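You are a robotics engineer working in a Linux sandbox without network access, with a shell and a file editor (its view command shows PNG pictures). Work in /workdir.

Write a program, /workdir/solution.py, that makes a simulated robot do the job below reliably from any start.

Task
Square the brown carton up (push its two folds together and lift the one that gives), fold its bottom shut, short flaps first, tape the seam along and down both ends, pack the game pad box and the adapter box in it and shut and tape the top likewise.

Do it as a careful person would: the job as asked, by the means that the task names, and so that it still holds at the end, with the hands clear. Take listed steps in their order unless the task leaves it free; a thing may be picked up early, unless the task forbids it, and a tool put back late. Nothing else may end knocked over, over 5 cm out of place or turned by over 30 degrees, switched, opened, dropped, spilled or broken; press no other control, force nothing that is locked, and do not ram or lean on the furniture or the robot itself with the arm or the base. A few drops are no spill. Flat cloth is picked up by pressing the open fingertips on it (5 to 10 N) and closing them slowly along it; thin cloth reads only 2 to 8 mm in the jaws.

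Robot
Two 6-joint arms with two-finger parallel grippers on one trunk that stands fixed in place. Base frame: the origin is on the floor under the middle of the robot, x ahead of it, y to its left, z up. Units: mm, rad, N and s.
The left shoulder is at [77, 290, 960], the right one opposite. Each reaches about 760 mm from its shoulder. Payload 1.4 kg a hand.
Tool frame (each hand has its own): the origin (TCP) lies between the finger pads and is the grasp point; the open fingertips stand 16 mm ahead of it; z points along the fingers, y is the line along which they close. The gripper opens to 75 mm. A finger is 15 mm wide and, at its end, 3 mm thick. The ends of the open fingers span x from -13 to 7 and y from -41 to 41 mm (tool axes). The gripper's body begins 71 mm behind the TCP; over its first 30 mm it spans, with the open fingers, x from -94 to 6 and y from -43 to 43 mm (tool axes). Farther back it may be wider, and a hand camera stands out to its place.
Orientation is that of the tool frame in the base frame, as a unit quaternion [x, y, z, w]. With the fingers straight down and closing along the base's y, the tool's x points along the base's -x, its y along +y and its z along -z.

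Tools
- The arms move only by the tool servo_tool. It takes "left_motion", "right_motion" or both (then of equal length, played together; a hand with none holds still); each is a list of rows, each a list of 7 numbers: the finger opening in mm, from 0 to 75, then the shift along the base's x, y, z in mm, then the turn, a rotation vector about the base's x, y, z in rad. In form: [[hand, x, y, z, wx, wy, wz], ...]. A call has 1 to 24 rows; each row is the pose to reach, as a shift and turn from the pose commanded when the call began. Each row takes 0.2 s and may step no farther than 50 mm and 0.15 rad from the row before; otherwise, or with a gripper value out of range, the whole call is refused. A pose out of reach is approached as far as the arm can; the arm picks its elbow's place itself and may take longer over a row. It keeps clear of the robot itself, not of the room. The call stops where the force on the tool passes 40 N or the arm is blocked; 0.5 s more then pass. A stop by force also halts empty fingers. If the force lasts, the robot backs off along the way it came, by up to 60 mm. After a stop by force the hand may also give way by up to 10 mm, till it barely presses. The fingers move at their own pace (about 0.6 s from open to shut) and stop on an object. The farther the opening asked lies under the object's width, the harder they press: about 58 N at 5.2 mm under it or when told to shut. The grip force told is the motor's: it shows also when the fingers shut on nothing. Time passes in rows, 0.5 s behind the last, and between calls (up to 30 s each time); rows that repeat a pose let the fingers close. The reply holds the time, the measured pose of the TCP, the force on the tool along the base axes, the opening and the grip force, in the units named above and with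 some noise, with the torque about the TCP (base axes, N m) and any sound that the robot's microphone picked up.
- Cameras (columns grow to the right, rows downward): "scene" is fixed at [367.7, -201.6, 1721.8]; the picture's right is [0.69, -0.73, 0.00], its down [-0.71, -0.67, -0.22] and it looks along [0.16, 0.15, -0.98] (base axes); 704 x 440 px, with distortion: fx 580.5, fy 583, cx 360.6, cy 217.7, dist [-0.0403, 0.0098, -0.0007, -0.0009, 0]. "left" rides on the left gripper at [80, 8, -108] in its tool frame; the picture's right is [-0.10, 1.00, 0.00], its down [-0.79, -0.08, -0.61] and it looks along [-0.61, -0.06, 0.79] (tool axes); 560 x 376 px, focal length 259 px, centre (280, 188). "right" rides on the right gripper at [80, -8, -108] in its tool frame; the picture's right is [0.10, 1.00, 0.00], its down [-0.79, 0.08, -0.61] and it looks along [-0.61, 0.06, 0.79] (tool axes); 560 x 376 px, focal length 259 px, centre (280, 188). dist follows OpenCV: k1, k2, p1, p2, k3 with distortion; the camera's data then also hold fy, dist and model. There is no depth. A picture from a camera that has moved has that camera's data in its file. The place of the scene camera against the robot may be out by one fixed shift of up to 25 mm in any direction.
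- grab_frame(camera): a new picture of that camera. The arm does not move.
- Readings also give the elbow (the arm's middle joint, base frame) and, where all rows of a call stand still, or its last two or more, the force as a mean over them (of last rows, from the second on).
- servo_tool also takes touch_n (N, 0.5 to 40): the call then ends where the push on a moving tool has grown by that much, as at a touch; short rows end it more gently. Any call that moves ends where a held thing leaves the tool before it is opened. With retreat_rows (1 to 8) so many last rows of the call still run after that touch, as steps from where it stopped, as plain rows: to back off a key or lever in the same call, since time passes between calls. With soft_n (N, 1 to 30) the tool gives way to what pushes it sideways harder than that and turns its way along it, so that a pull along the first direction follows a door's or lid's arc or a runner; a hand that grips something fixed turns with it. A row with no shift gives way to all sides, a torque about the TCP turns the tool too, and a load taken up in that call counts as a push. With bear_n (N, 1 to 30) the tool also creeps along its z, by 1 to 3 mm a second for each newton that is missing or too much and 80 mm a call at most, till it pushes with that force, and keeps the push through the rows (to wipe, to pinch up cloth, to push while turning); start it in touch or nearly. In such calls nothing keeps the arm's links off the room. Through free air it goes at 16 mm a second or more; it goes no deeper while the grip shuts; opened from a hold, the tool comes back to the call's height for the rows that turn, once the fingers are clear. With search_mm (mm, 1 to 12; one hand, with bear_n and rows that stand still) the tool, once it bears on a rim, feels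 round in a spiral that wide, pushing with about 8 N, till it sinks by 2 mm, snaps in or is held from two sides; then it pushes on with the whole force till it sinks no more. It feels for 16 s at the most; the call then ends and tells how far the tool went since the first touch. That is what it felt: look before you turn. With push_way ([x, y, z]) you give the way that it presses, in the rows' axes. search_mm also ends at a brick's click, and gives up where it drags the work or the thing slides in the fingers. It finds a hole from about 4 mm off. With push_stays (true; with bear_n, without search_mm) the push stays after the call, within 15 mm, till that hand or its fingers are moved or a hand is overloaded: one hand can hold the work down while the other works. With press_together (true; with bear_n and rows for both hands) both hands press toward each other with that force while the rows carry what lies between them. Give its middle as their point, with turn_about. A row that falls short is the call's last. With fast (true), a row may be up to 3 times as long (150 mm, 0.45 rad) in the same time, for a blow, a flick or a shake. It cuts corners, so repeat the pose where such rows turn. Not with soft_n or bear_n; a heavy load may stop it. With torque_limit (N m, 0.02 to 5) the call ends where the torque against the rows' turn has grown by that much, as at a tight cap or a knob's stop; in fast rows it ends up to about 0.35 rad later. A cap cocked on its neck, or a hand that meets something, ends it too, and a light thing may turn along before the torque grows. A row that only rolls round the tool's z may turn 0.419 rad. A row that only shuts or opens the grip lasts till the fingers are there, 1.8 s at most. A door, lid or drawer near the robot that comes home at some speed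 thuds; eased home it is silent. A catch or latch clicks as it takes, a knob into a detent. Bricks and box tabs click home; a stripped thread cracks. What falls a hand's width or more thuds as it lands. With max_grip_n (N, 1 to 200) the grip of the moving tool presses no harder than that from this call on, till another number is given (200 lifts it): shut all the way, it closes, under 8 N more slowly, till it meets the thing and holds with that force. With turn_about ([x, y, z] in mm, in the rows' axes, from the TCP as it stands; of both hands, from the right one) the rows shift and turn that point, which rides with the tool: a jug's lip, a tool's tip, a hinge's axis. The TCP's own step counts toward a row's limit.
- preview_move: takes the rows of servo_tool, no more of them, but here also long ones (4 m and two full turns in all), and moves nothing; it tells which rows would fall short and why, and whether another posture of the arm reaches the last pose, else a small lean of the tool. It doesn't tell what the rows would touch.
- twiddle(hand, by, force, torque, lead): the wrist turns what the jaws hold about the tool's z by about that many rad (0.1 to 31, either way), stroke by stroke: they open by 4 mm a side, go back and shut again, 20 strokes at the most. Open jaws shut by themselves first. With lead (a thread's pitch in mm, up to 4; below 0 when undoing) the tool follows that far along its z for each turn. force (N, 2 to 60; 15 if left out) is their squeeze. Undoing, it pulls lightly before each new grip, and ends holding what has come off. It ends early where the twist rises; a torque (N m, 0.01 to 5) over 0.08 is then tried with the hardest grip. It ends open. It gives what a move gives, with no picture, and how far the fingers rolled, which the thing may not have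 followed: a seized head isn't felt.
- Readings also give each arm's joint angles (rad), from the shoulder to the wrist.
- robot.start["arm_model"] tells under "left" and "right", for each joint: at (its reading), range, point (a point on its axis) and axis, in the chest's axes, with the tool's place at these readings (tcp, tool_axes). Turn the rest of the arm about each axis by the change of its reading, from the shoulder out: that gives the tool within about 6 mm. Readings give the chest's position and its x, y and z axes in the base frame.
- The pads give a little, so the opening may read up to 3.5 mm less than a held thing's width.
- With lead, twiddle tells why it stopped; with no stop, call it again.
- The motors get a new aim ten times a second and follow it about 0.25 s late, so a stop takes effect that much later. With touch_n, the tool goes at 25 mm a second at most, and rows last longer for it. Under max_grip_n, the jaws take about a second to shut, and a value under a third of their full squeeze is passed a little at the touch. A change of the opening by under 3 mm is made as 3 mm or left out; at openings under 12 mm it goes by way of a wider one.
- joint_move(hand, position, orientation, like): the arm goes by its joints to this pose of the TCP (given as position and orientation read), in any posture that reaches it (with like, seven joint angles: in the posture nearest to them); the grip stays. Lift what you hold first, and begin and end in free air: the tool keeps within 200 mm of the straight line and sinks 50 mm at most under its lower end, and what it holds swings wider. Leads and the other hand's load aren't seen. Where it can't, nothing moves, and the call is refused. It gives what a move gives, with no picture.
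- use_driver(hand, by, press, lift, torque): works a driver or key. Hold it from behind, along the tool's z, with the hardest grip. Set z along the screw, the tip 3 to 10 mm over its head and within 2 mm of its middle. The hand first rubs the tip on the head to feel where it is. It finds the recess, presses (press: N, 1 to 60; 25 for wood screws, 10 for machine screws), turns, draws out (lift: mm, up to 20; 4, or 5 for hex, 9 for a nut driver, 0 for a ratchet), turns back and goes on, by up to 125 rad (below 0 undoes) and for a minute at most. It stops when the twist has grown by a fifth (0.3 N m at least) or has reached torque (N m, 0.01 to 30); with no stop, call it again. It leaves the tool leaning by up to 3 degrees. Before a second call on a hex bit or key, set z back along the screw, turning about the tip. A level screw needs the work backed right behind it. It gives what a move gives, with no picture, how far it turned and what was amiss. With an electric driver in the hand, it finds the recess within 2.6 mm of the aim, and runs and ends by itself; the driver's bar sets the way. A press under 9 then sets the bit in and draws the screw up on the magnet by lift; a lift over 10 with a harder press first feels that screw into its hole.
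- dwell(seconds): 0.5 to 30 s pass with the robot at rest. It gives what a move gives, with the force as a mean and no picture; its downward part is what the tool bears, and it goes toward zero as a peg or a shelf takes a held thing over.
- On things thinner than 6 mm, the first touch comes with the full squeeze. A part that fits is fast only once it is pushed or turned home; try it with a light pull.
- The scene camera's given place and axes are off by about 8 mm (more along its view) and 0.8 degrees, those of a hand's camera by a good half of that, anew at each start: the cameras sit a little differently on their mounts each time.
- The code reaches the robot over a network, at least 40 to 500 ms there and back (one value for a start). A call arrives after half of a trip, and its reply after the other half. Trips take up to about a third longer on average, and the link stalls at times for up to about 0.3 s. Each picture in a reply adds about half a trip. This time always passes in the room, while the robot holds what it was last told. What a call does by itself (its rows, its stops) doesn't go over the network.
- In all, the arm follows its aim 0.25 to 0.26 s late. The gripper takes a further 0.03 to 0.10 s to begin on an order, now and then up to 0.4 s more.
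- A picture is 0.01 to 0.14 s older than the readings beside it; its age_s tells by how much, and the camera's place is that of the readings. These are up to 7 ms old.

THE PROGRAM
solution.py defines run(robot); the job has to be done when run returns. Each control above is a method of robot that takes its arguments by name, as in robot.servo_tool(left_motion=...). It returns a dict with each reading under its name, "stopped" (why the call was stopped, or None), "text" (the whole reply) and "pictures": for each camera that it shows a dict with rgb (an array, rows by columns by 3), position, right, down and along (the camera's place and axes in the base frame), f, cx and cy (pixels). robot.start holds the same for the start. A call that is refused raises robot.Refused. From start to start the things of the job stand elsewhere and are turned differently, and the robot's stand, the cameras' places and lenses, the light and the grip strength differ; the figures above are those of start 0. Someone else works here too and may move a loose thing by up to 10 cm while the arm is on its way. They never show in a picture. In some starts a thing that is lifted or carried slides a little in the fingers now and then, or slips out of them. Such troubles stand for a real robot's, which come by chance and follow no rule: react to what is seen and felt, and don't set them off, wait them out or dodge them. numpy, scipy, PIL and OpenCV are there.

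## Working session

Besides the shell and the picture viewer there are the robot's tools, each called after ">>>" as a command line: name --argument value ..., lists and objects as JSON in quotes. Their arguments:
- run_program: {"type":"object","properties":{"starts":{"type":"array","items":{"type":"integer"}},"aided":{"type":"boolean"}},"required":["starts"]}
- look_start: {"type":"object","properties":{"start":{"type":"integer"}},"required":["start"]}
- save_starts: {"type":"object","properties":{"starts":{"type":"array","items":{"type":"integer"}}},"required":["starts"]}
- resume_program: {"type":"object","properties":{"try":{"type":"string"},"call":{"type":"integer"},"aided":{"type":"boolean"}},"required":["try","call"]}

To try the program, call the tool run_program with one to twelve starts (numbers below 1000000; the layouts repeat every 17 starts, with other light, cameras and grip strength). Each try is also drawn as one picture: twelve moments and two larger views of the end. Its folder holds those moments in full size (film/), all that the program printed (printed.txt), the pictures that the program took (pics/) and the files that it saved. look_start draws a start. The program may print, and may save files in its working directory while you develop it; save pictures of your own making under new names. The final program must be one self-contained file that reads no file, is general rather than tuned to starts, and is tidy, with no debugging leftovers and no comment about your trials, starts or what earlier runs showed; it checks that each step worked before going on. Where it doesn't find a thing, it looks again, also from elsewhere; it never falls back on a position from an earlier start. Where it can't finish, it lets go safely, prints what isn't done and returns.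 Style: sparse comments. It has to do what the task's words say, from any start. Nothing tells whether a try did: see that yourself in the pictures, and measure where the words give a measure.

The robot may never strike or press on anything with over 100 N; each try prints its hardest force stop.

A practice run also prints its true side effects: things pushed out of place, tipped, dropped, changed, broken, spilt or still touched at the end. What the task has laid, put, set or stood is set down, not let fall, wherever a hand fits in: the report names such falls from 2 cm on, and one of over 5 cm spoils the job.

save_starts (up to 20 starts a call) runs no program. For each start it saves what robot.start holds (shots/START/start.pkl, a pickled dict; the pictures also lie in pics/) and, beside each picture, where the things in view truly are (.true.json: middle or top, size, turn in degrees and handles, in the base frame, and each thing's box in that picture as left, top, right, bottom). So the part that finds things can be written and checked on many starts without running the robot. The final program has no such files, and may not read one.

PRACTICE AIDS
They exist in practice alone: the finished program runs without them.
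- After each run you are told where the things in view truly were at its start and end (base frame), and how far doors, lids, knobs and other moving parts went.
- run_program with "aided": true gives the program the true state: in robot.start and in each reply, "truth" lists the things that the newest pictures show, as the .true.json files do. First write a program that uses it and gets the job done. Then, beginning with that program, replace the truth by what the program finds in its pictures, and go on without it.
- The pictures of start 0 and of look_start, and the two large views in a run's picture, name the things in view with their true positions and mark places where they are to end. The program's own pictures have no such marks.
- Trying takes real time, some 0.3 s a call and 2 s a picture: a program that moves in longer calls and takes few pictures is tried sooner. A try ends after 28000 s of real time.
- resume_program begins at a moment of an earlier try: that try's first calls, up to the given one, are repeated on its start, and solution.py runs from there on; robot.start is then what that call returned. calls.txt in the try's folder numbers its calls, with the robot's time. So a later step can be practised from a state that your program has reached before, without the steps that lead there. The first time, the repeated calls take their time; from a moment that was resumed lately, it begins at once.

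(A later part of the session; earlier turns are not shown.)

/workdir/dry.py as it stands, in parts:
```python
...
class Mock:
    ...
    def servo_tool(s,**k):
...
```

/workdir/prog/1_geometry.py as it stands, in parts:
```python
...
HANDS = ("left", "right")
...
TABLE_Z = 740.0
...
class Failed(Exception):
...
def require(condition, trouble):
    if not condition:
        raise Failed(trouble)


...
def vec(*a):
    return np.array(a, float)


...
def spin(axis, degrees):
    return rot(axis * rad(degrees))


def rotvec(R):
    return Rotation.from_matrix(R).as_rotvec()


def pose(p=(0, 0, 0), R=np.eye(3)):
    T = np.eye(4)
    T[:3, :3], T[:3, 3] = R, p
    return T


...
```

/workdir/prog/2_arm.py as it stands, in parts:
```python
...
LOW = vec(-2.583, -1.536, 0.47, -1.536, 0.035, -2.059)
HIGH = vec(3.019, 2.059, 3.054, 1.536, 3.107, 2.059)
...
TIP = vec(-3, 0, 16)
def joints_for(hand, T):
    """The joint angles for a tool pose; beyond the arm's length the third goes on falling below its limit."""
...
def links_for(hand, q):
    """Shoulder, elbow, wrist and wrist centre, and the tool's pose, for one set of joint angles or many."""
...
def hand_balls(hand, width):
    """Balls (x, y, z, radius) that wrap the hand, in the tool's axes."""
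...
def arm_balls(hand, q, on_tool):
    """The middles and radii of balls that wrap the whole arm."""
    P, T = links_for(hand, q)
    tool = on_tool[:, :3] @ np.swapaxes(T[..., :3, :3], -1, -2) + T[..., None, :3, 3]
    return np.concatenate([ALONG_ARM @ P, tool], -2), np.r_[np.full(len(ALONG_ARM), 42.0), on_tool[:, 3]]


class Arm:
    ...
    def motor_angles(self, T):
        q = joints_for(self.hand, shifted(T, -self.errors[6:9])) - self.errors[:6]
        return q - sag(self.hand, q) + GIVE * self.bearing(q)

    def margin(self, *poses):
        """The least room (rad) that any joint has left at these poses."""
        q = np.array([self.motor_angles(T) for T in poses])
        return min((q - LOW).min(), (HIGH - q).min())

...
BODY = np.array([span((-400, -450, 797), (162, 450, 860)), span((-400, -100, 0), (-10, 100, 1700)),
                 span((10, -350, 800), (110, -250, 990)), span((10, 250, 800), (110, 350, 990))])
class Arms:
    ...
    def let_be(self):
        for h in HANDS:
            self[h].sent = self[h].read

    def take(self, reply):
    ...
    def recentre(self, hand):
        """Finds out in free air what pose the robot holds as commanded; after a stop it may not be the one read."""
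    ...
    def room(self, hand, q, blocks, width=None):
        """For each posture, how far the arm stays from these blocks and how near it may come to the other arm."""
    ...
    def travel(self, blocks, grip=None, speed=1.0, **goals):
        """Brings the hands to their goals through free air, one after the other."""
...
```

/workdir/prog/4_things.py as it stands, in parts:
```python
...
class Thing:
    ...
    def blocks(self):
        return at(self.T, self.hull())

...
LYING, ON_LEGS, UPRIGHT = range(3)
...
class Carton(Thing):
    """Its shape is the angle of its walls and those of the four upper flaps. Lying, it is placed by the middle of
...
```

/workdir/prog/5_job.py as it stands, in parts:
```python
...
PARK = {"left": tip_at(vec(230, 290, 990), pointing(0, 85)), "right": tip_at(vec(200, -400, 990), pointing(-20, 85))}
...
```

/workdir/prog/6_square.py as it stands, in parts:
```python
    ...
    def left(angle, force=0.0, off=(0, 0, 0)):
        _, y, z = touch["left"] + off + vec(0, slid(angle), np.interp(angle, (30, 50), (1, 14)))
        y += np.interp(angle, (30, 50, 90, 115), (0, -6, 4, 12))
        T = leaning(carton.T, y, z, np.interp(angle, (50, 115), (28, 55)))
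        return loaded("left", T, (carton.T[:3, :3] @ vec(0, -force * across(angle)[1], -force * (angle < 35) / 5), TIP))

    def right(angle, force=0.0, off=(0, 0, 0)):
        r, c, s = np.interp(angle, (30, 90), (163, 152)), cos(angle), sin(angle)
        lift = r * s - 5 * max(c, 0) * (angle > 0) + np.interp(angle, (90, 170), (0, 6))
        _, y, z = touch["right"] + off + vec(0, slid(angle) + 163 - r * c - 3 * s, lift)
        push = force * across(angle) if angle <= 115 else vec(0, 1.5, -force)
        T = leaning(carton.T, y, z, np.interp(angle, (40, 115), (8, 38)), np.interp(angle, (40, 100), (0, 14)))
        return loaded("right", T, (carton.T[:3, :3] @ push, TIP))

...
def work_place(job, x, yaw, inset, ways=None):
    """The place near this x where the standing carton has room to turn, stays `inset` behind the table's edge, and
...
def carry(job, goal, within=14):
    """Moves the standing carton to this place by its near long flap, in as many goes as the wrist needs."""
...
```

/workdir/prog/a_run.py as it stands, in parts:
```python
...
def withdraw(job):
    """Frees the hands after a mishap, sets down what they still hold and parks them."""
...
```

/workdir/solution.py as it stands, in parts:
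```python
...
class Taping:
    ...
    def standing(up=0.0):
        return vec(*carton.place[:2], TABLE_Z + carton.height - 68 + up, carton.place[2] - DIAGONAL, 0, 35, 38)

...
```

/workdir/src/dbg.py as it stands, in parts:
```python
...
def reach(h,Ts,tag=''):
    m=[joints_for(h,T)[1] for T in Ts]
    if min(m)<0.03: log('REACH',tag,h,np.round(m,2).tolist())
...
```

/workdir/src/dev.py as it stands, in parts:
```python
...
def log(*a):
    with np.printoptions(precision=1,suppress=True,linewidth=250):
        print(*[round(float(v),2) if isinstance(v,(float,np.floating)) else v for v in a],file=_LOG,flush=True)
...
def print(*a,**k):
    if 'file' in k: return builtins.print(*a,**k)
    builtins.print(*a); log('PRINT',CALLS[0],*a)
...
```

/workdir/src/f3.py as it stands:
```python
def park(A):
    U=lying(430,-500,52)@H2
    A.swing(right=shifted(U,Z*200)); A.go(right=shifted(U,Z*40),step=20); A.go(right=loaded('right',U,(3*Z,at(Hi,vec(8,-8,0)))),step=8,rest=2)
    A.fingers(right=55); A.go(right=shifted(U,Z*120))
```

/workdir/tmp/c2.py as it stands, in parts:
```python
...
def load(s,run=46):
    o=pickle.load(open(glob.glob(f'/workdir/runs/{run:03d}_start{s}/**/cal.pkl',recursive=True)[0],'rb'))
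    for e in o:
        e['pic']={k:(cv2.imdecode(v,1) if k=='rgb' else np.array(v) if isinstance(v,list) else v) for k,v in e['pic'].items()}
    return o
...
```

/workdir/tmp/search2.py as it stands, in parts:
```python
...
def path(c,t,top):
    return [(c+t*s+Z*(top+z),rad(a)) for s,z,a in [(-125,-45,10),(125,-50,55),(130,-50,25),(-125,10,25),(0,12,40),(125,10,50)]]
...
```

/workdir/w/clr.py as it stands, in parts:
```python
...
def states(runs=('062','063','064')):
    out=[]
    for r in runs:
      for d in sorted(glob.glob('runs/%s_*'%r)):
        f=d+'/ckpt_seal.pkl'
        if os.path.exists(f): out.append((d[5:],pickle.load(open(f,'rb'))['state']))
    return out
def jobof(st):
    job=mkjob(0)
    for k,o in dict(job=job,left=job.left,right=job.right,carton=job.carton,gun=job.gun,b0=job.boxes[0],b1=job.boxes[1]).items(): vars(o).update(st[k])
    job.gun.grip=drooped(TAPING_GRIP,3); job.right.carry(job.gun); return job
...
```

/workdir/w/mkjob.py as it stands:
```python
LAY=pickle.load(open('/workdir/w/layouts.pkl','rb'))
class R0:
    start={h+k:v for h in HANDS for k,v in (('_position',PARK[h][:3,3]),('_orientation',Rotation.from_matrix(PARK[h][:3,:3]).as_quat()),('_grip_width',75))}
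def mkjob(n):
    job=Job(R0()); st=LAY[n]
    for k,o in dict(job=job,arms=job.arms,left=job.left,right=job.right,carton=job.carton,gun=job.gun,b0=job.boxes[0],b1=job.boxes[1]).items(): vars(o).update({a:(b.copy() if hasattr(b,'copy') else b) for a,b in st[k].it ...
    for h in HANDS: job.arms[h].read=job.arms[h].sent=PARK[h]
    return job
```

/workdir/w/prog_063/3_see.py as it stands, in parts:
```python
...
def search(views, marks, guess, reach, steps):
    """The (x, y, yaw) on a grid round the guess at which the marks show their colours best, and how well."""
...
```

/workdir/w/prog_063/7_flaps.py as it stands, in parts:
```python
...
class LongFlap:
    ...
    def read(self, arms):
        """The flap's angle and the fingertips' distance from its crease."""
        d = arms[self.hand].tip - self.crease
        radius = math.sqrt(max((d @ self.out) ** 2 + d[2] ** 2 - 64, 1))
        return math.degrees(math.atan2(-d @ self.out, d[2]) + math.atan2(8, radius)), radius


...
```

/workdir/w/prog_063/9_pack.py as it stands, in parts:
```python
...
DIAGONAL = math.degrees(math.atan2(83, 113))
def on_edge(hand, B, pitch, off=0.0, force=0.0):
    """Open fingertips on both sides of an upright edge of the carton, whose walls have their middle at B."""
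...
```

```bash
cd /workdir && cp -r prog w/prog_064b && ./ed <<'E'
sub('4','''    UNSURE, STRAY, LOST = (2, 2, 3), 0.33, (220, 220, 180)''','''    UNSURE, SHOWN, STRAY, LOST = (2, 2, 3), 0.25, 0.33, (220, 220, 180)''')
sub('4','(shown > 0.25 and bare','(shown > self.SHOWN and bare')
sub('4','''UNSURE, STRAY, LOST = (3.5, 4.5, 2), 0.1, (180, 180, 48)''','''UNSURE, SHOWN, STRAY, LOST = (3.5, 4.5, 2), 0.12, 0.1, (180, 180, 48)''')
sub('2','''        for i in range(0, max(map(len, tracks.values())), 24):
            rows = {}
            for h, track in tracks.items():
                A = self[h].sent
                rows[h + "_motion"] = [
                    np.r_[self[h].grip, T[:3, 3] - A[:3, 3], rotvec(T[:3, :3] @ A[:3, :3].T)].tolist()
                    for T in track[i:i + 24]]
            reply = self.take(self.robot.servo_tool(**rows, **options))
            if reply["stopped"]:
                self.let_be()
                raise Failed(f"the move was stopped ({reply['stopped']})")
            short = re.search(r"out of reach.*?row (\\d+)", reply["text"])
            for h, track in tracks.items():
                self[h].sent = track[i:i + (int(short[1]) if short else 24)][-1]
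            require(not short, "a hand has fallen short of its goal")
''','''        while any(tracks.values()):
            rows = {h + "_motion": [self[h].row(T) for T in track[:24]] for h, track in tracks.items()}
            reply = self.take(self.robot.servo_tool(**rows, **options))
            if reply["stopped"]:
                self.let_be()
                raise Failed(f"the move was stopped ({reply['stopped']})")
            short = re.findall(r"(left|right) hand out of reach.*?row (\\d+)(?:.*?short by ([\\d.]+) mm)?", reply["text"])
            done = min([24] + [int(row) for _, row, _ in short])
            for h, track in tracks.items():
                self[h].sent, tracks[h] = track[:done][-1], track[done:]
            for h, _, distance in short:
                self[h].astray += max(float(distance or 99), 3)
                require(self[h].astray < 15, f"the {h} hand has fallen short of its goal")
''')
sub('2','''    def exerted(self, point=TIP):''','''    def row(self, T):
        return np.r_[self.grip, (T - self.sent)[:3, 3], rotvec(T[:3, :3] @ self.sent[:3, :3].T)].tolist()

    def exerted(self, point=TIP):''')
sub('2','''        self.hand, self.errors, self.grip = hand, self.USUAL.copy(), 75.0''','''        self.hand, self.errors, self.grip, self.astray = hand, self.USUAL.copy(), 75.0, 0.0''')
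sub('2','''        arm.sent = links_for(hand, joints_for(hand, arm.sent) - np.mean(lags, 0))[1]''','''        arm.sent, arm.astray = links_for(hand, joints_for(hand, arm.sent) - np.mean(lags, 0))[1], 0.0''')
sub('a','''            step(job)
            return True''','''            if job.left.astray or job.right.astray:
                withdraw(job)
            step(job)
            return True''')
sub('8','work_place(job, 422, 60, 122, ways)','work_place(job, 422, 63, 122, ways)')
sub('8','''    carry(job, place)''','''    carry(job, place, 11)''')
sub('8','(10, -45, 15 + z)','(10, -38, 15 + z)')
E
cat dr; for l in 0 2 7 9; do ./dr seal turn $l 2>&1 | grep -v locate | tail -12; done
```

```text
#!/bin/bash
cd /workdir; python3 dry.py "$@" | sed -e 's/np.float64//g' -e 's/ | /|/g' -e 's/File "\/workdir\/solution.py", //g' | cut -c1-${W:-1500}
# 0 t=251 calls=114 
# 2 t=243 calls=109 
# 7 t=239 calls=108 == seal|!! arms 46 31.55
Traceback (most recent call last):
  File "/workdir/dry.py", line 60, in <module>
    else: S.thaw(job,LAY[int(spec)])
                     ~~~^^^^^^^^^^^
KeyError: 9
```

```bash
cd /workdir && ./ed <<'E'
sub('a','''            if job.left.astray or job.right.astray:
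                withdraw(job)
''','''            if job.left.astray or job.right.astray:
                park(job)
''')
sub('a','''    with troubles:
        job.travel({h: 75 for h in HANDS if not arms[h].held}, **PARK)
        for h in HANDS:
            arms.recentre(h)
''','''    with troubles:
        park(job)
''')
sub('a','''def withdraw(job):''','''def park(job):
    job.travel({h: 75 for h in HANDS if not job.arms[h].held}, **PARK)
    for h in HANDS:
        job.arms.recentre(h)


def withdraw(job):''')
E
./mk back; python3 -c "
import pickle; print(sorted(pickle.load(open('w/layouts.pkl','rb'))))"; sed -n 1,75p dry.py
```

```text
[0, 1, 2, 3, 4, 5, 7, 8, 10, 12, 13, 15]
"""Dry run on a perfect mock robot without pictures. usage: dry.py FIRST LAST [run:start | layout ...]"""
import sys,os,glob,pickle,traceback,numpy as np,io
from scipy.spatial.transform import Rotation as Ro
os.makedirs('/workdir/tmp/dry',exist_ok=True); os.chdir('/workdir/tmp/dry'); sys.path.insert(0,'/workdir')
import solution as S
class Mock:
    class Refused(Exception): pass
    def __init__(s):
        s.T=dict(S.PARK); s.w={h:75 for h in S.HANDS}; s.t=0; s.n=0; s.start=s.reply(); s.job=None; s.held={}; s.worst={}
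    def reply(s):
        r=dict(time=round(s.t,1),stopped=None,text='')
        for h in S.HANDS: r.update({h+'_position':s.T[h][:3,3],h+'_orientation':Ro.from_matrix(s.T[h][:3,:3]).as_quat(),h+'_grip_width':s.w[h]})
        return r
    def servo_tool(s,**k):
        s.n+=1; tr={h:[s.T[h]]*24 for h in S.HANDS}; n=0
        for h in S.HANDS:
            rows=k.get(h+'_motion')
            if rows is None: continue
            Ts=[S.pose(s.T[h][:3,3]+r[1:4],S.rot(r[4:])@s.T[h][:3,:3]) for r in rows]; n=len(Ts); tr[h]=Ts
            s.T[h]=Ts[-1]; s.w[h]=rows[-1][0]
            if s.w[h]==0:
                f=[x.name for x in traceback.extract_stack()]
                s.w[h]=3 if 'pinch' in f else (24 if h=='right' else 55.5) if 'lift' in f else s.held.get(h,0)
            s.held[h]=s.w[h] if rows[-1][0]==0 else 0
        j=s.job; Bs={h:j.arms[h].balls(np.array([S.joints_for(h,T) for T in tr[h][:n]]),s.w[h]) for h in S.HANDS}
        nb={h:len(Bs[h][1])-len(j.arms[h].load) for h in S.HANDS}
        apart=(np.linalg.norm(Bs['left'][0][:,:nb['left'],None]-Bs['right'][0][:,None,:nb['right']],axis=-1)-Bs['left'][1][:nb['left'],None]-Bs['right'][1][:nb['right']]).min()
        if apart<35: S.log('   !! arms',S.CALLS[0],apart)
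        for h in S.HANDS:
            if h+'_motion' not in k: continue
            m,r=Bs[h]; body=(S.distances(m[:,12:nb[h]],S.BODY)-r[12:nb[h]]).min()
            if body<10: S.log('   !! body',S.CALLS[0],h,body)
            for name,b in [('room',j.room[1:])]+[(t.name,t.blocks()) for t in (j.gun,*j.boxes) if t.on_table and not any(x.name in ('lift','lay') or (x.name=='put_in' and t in j.boxes) for x in traceback.extract_stack())]:
                c=(S.distances(m,b)-r).min()
                if c<3: S.log('   !!',name,S.CALLS[0],h,c)
        s.t+=0.5+0.2*n; return s.reply()
    def dwell(s,seconds): s.t+=seconds; return s.reply()
S.Job.look=lambda s,c:c
S.Arm.torque=lambda s:np.zeros(6)
def _locate(s,*a,**k):
    if s.maybe: vars(s).update({k:v for k,v in s.maybe[0].items()},maybe=[])
    return True
S.Thing.locate=_locate; S.Thing.colours=lambda s,v:(1,0); S.sight_roller=lambda j:(3*(j.gun.grip is S.TAPING_GRIP),0,5); S.lies_inside=lambda j,b:j.travel(left=S.over_mouth(j.carton)) or True
S.tape_shows=lambda v,C,rows:np.ones((2,len(rows)),bool)*(v!='scene' )
_require=S.require
S.require=lambda c,t:_require(c or 'stick' in t,t)
S.DRY=True; S.Arm.now=property(lambda s:s.aim)
_loaded=S.loaded; LOW={}
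def loaded(h,T,*a,**k):
    m=JOB[0].arms[h].margin(_loaded(h,T,*a,**k))
    if m<-0.03 and not any(x.name=='easiest' for x in traceback.extract_stack()): S.log('   !! ff',S.CALLS[0],h,m)
    return T
S.loaded=loaded; JOB=[None]
first,last=sys.argv[1:3]; names=[n for n,_ in S.DEV_STEPS]
LAY=pickle.load(open('/workdir/w/layouts.pkl','rb'))
for spec in sys.argv[3:] or sorted(LAY):
    S._LOG=io.StringIO(); S.CALLS[0]=0; m=Mock(); job=S.Job(S.Counted(m)); m.job=JOB[0]=job
    if ':' in str(spec):
        r,st=spec.split(':'); c=pickle.load(open(glob.glob('/workdir/runs/%03d_*%s/ckpt_%s.pkl'%(int(r),st,first))[0],'rb')); S.thaw(job,c['state'])
    else: S.thaw(job,LAY[int(spec)])
    for h in S.HANDS: m.T[h]=job.arms[h].read=job.arms[h].sent; m.w[h]=job.arms[h].width
    try:
        for name,step in S.DEV_STEPS[names.index(first):names.index(last)+1]: S.log('==',name); step(job)
    except Exception: S.log('FAILED',S.CALLS[0],''.join(traceback.format_exc().splitlines(True)[-int(os.environ.get('TB',9)):]))
    L=S._LOG.getvalue().splitlines()
    if not os.environ.get('V'): L=[l for l in L if any(k in l for k in ('!!','REACH','FAILED','File','Error','Failed','==',*os.environ.get('K','@@').split(',')))]; L=[l for l,n in zip(L,L[1:]+['==']) if not(l.startswith('==') and n.startswith('=='))]
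    print('#',spec,'t=%.0f calls=%d'%(m.t,m.n),' | '.join(l.strip()[:170] for l in L))
```

```bash
cd /workdir && python3 - <<'E'
import pickle,glob,re
L=pickle.load(open('w/layouts.pkl','rb'))
import sys; sys.path.insert(0,'/workdir')
for f in sorted(glob.glob('runs/06[1-4]_*/ckpt_square.pkl')):
    n=int(re.search(r'start(\d+)',f)[1])%17
    L[n]=pickle.load(open(f,'rb'))['state']
print(sorted(L)); pickle.dump(L,open('w/layouts.pkl','wb'))
E
(./dr square back 0 1 2 3 4 5 6 7 8 > tmp/d1.txt 2>&1 &  ./dr square back 9 10 11 12 13 14 15 16 > tmp/d2.txt 2>&1; wait); cat tmp/d1.txt tmp/d2.txt | cut -c1-400
```

```text
[0, 1, 2, 3, 4, 5, 6, 7, 8, 9, 10, 11, 12, 13, 14, 15, 16]
# 0 t=728 calls=312 == turn|!! ff 153 right -0.09|REACH 155 right -0.09
# 1 t=714 calls=306 == square|!! game pad box 9 left 1.26|== turn|REACH 148 right -0.02
# 2 t=368 calls=153 == turn|!! ff 155 right -0.16|FAILED 156   line 989, in approach|line 935, in travel|line 464, in travel|raise Failed(f"no free way for the {waiting[0]} hand")|solution.Failed: no free way for the right hand
# 3 t=714 calls=305 == square|!! tape gun 8 right -4.57|!! game pad box 9 left 2.07|!! tape gun 9 right -9.84|!! tape gun 10 right -8.74|!! tape gun 11 right -5.39
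# 4 t=720 calls=306 
# 5 t=705 calls=300 
# 6 t=719 calls=306 == square|!! game pad box 9 left -1.97|!! game pad box 10 left 0.02
# 7 t=725 calls=306 == square|!! game pad box 9 left -0.36|!! game pad box 10 left 1.55|== seal|!! arms 98 33.11|== seal2|!! arms 252 34.31
# 8 t=721 calls=306 == turn|!! ff 146 right -0.04|REACH 148 right -0.04
# 9 t=717 calls=306 == turn|!! ff 146 right -0.04|REACH 148 right -0.04
# 10 t=714 calls=306 == turn|!! ff 146 right -0.07|REACH 148 right -0.07
# 11 t=721 calls=306 
# 12 t=732 calls=313 == square|!! game pad box 9 left 1.78|!! tape gun 9 right -0.07|!! tape gun 10 right 0.4|== turn|!! ff 153 right -0.1|REACH 155 right -0.1
# 13 t=725 calls=306 == square|!! tape gun 9 right -0.07|== seal|!! arms 98 32.3|== seal2|!! arms 252 33.9
# 14 t=691 calls=294 == square|!! game pad box 4 left -8.27|!! game pad box 5 left -5.85|!! game pad box 6 left -2.68|== seal|!! arms 92 29.16|!! arms 93 22.02|== seal2|!! arms 239 31.15|!! arms 240 24.24
# 15 t=705 calls=300 == square|!! game pad box 4 left -9.57|!! game pad box 5 left -7.42|!! game pad box 6 left -3.9|== seal|!! arms 93 28.72|== seal2|!! arms 247 29.84
# 16 t=704 calls=300 == square|!! game pad box 4 left -3.13|!! game pad box 5 left -0.8|!! game pad box 6 left 2.6
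```

```bash
cd /workdir && cat > w/tv.py <<'E'
exec(open('w/clr.py').read())
def holding(x, y, z, heading, roll, left, right, off=0.0, force=0.0):
    B = pose((x, y, z), spin(Z, heading) @ spin(Y, roll) @ spin(Z, DIAGONAL)) @ pose(21 * Z)
    return {"left": on_edge("left", B, left, off, force), "right": on_edge("right", B, right, off, force)}
E
./p <<'E' | grep -v locate
exec(open('w/tv.py').read())
import os
J=[jobof(st) for n,st in states()]
for j in J: j.right.carry()
for place in ((430,-90,59),(430,-90,62),(430,-90,65),(415,-90,62),(450,-80,62),(430,-110,62)):
  for pr in (38,46,30):
    out=[]
    for up,off,f in ((60,60,0),(0,35,0),(0,0,6)):
        H=holding(*place[:2],TABLE_Z+178-68+up,place[2]-DIAGONAL,0,35,pr,off,f)
        q=np.array([j.right.motor_angles(H['right']) for j in J]); m=np.minimum(q-LOW,HIGH-q)
        body=np.array([j.arms.room('right',j.right.motor_angles(H['right'])[None],BODY,68)[0,2] for j in J])
        out.append('q%d %.2f/%.2f body %.0f/%.0f L %.2f'%(m.mean(0).argmin()+1,m.min(1).mean(),m.min(),body.mean(),body.min(),min(j.left.margin(H['left']) for j in J)))
    print(place,pr,' | '.join(out))
E
```

```text
(430, -90, 59) 38 q4 0.17/0.07 body 193/188 L 0.58 | q6 0.38/0.32 body 204/199 L 0.51 | q6 0.50/0.46 body 204/199 L 0.64
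(430, -90, 59) 46 q4 0.23/0.12 body 197/191 L 0.58 | q6 0.46/0.41 body 206/201 L 0.51 | q4 0.57/0.48 body 205/200 L 0.64
(430, -90, 59) 30 q4 0.08/-0.03 body 187/180 L 0.58 | q6 0.26/0.20 body 200/195 L 0.51 | q5 0.40/0.36 body 202/196 L 0.64
(430, -90, 62) 38 q4 0.07/-0.04 body 191/181 L 0.55 | q6 0.31/0.25 body 202/197 L 0.48 | q6 0.43/0.36 body 201/196 L 0.62
(430, -90, 62) 46 q4 0.14/0.03 body 196/188 L 0.55 | q6 0.40/0.33 body 205/200 L 0.48 | q4 0.49/0.39 body 203/198 L 0.62
(430, -90, 62) 30 q4 -0.04/-0.15 body 181/170 L 0.55 | q6 0.18/0.12 body 198/192 L 0.48 | q6 0.33/0.28 body 198/193 L 0.62
(430, -90, 65) 38 q4 -0.04/-0.16 body 185/171 L 0.52 | q6 0.23/0.17 body 201/195 L 0.46 | q4 0.35/0.25 body 199/193 L 0.61
(430, -90, 65) 46 q4 0.05/-0.07 body 193/180 L 0.52 | q6 0.33/0.25 body 204/199 L 0.46 | q4 0.41/0.30 body 202/196 L 0.61
(430, -90, 65) 30 q4 -0.18/-0.29 body 173/160 L 0.52 | q6 0.10/0.05 body 195/188 L 0.46 | q6 0.24/0.17 body 195/189 L 0.61
(415, -90, 62) 38 q4 0.11/0.00 body 189/182 L 0.51 | q6 0.30/0.24 body 200/195 L 0.43 | q6 0.44/0.38 body 199/194 L 0.58
(415, -90, 62) 46 q4 0.18/0.07 body 194/188 L 0.51 | q6 0.40/0.34 body 203/198 L 0.43 | q6 0.51/0.43 body 201/196 L 0.58
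(415, -90, 62) 30 q4 -0.00/-0.11 body 180/171 L 0.51 | q6 0.17/0.11 body 195/190 L 0.43 | q6 0.33/0.27 body 196/190 L 0.58
(450, -80, 62) 38 q4 0.04/-0.08 body 194/182 L 0.59 | q6 0.34/0.25 body 207/201 L 0.52 | q4 0.45/0.34 body 206/201 L 0.66
(450, -80, 62) 46 q4 0.10/-0.01 body 199/188 L 0.59 | q4 0.40/0.30 body 209/204 L 0.52 | q4 0.47/0.36 body 208/202 L 0.66
(450, -80, 62) 30 q4 -0.07/-0.18 body 186/172 L 0.59 | q6 0.23/0.16 body 203/197 L 0.52 | q6 0.37/0.29 body 204/198 L 0.66
(430, -110, 62) 38 q4 -0.01/-0.12 body 185/173 L 0.58 | q6 0.23/0.18 body 199/194 L 0.52 | q6 0.35/0.28 body 197/192 L 0.68
(430, -110, 62) 46 q4 0.08/-0.03 body 193/181 L 0.58 | q6 0.33/0.28 body 203/197 L 0.52 | q4 0.43/0.33 body 200/195 L 0.68
(430, -110, 62) 30 q4 -0.14/-0.25 body 173/161 L 0.58 | q6 0.10/0.04 body 193/187 L 0.52 | q6 0.24/0.18 body 193/188 L 0.68
```

```bash
cd /workdir && ./p <<'E' | grep -v locate
exec(open('w/tv.py').read())
import os
J=[jobof(st) for n,st in states()]
for j in J: j.right.carry()
for place in ((430,-90,62),(450,-100,66)):
  for pr in (46,54,62):
    out=[]
    for up,off,f in ((60,60,0),(30,55,0),(10,55,0),(0,35,0)):
        H=holding(*place[:2],TABLE_Z+178-68+up,place[2]-DIAGONAL,0,35,pr,off,f)
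        q=np.array([j.right.motor_angles(H['right']) for j in J]); m=np.minimum(q-LOW,HIGH-q)
        c=Carton(place); c.stance=ON_LEGS; c.shape=vec(90,90,90,90,90)
        j=J[0]; room=j.arms.room('right',joints_for('right',H['right'])[None],c.blocks(),68)[0,0]
        out.append('q%d %.2f/%.2f room %.0f'%(m.mean(0).argmin()+1,m.min(1).mean(),m.min(),room))
    print(place,pr,' | '.join(out))
E
```

```text
(430, -90, 62) 46 q4 0.14/0.03 room 40 | q4 0.27/0.16 room 37 | q4 0.32/0.23 room 37 | q6 0.40/0.33 room 22
(430, -90, 62) 54 q4 0.18/0.08 room 40 | q4 0.31/0.20 room 36 | q4 0.38/0.27 room 36 | q4 0.46/0.36 room 22
(430, -90, 62) 62 q4 0.21/0.10 room 39 | q4 0.33/0.22 room 35 | q4 0.40/0.30 room 35 | q4 0.48/0.37 room 20
(450, -100, 66) 46 q4 -0.12/-0.28 room 40 | q4 0.04/-0.08 room 37 | q4 0.11/-0.01 room 37 | q4 0.23/0.12 room 22
(450, -100, 66) 54 q4 -0.04/-0.17 room 40 | q4 0.11/-0.01 room 36 | q4 0.18/0.07 room 36 | q4 0.29/0.18 room 22
(450, -100, 66) 62 q4 0.01/-0.11 room 39 | q4 0.16/0.04 room 35 | q4 0.23/0.12 room 35 | q4 0.32/0.21 room 20
```

```bash
cd /workdir && ./ed <<'E'
sub('9','''lambda: holding(*standing(60), 60), {h: 68 for h in HANDS})''','''lambda: holding(*standing(15)[:6], 54, 55), {h: 68 for h in HANDS})''')
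E
sed -i "s/if apart<35: S.log('   !! arms',S.CALLS\[0\],apart)/if apart<42: S.log('   !! arms',S.CALLS[0],apart,[x.name for x in traceback.extract_stack() if x.name not in ('go','play','_dev_play','g','roll','servo_tool')][-2:])/" dry.py; ./mk back; (./dr seal turn 14 2 7 > tmp/d1.txt 2>&1 & sed 's/422, 63, 122/422, 60, 122/' solution.py > tmp/sol60.py; wait); cat tmp/d1.txt; cp solution.py tmp/sol63.py; cp tmp/sol60.py solution.py; ./dr seal turn 14 2 7; cp tmp/sol63.py solution.py
```

```text
# 14 t=238 calls=109 == seal|!! arms 45 41.03 ['travel', 'travel']|!! arms 46 29.16 ['fold_near_flap', 'hold_shut']|!! arms 47 22.02 ['seal', 'fold_near_flap']
# 2 t=241 calls=109 
# 7 t=240 calls=108 == seal|!! arms 46 33.11 ['seal', 'fold_near_flap']
# 14 t=237 calls=108 == seal|!! arms 44 41.91 ['travel', 'travel']|!! arms 45 29.94 ['fold_near_flap', 'hold_shut']|!! arms 46 23.0 ['seal', 'fold_near_flap']
# 2 t=241 calls=109 
# 7 t=241 calls=108 == seal|!! arms 46 32.97 ['seal', 'fold_near_flap']|!! arms 75 40.02 ['tape_seam', 'down_left_end']|!! arms 76 34.89 ['tape_seam', 'down_left_end']|!! arms 77 35.19 ['tape_seam', 'leave']|!! arms 78 35.61 ['tape_seam', 'leave']
```

```bash
cd /workdir && ./p <<'E' | grep -v locate
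exec(open('w/clr.py').read())
import os,re
for d in sorted(glob.glob('runs/06[34]_*')):
    if not os.path.exists(d+'/ckpt_square.pkl'): continue
    st=pickle.load(open(d+'/ckpt_square.pkl','rb'))['state']; job=jobof(st); job.right.carry()
    R=pickle.load(open(d+'/rec.pkl','rb')); L=open(d+'/log.txt').read().splitlines()
    out=[]
    for r in R:
        a,ra=arm_balls('left',job.left.motor_angles(r['left']['aim']),hand_balls('left',r['left']['w'])); b,rb=arm_balls('right',job.right.motor_angles(r['right']['aim']),hand_balls('right',r['right']['w']))
        D=np.linalg.norm(a[:,None]-b,axis=-1)-ra[:,None]-rb; i,j=np.unravel_index(D.argmin(),D.shape)
        if D.min()<42: out.append('%d:%d(%d,%d)'%(r['call'],D.min(),i,j))
    print(d[5:8],d[-3:],int(d[-3:])%17,' '.join(out[:12]))
E
```

```text
063 100 15 
063 101 16 
063 102 0 
063 103 1 
063 104 2 
063 105 3 
063 106 4 73:41(21,41)
063 107 5 
063 108 6 
063 109 7 
064 110 8 
064 111 9 
064 112 10 
064 113 11 
064 114 12 
064 115 13 
064 116 14 177:38(21,30) 377:38(21,30)
064 117 15 180:40(21,30)
064 118 16 
064 119 0 
064 120 1 
064 121 2 
```

```bash
cd /workdir && ./mk back
```

```text
(no output)
```

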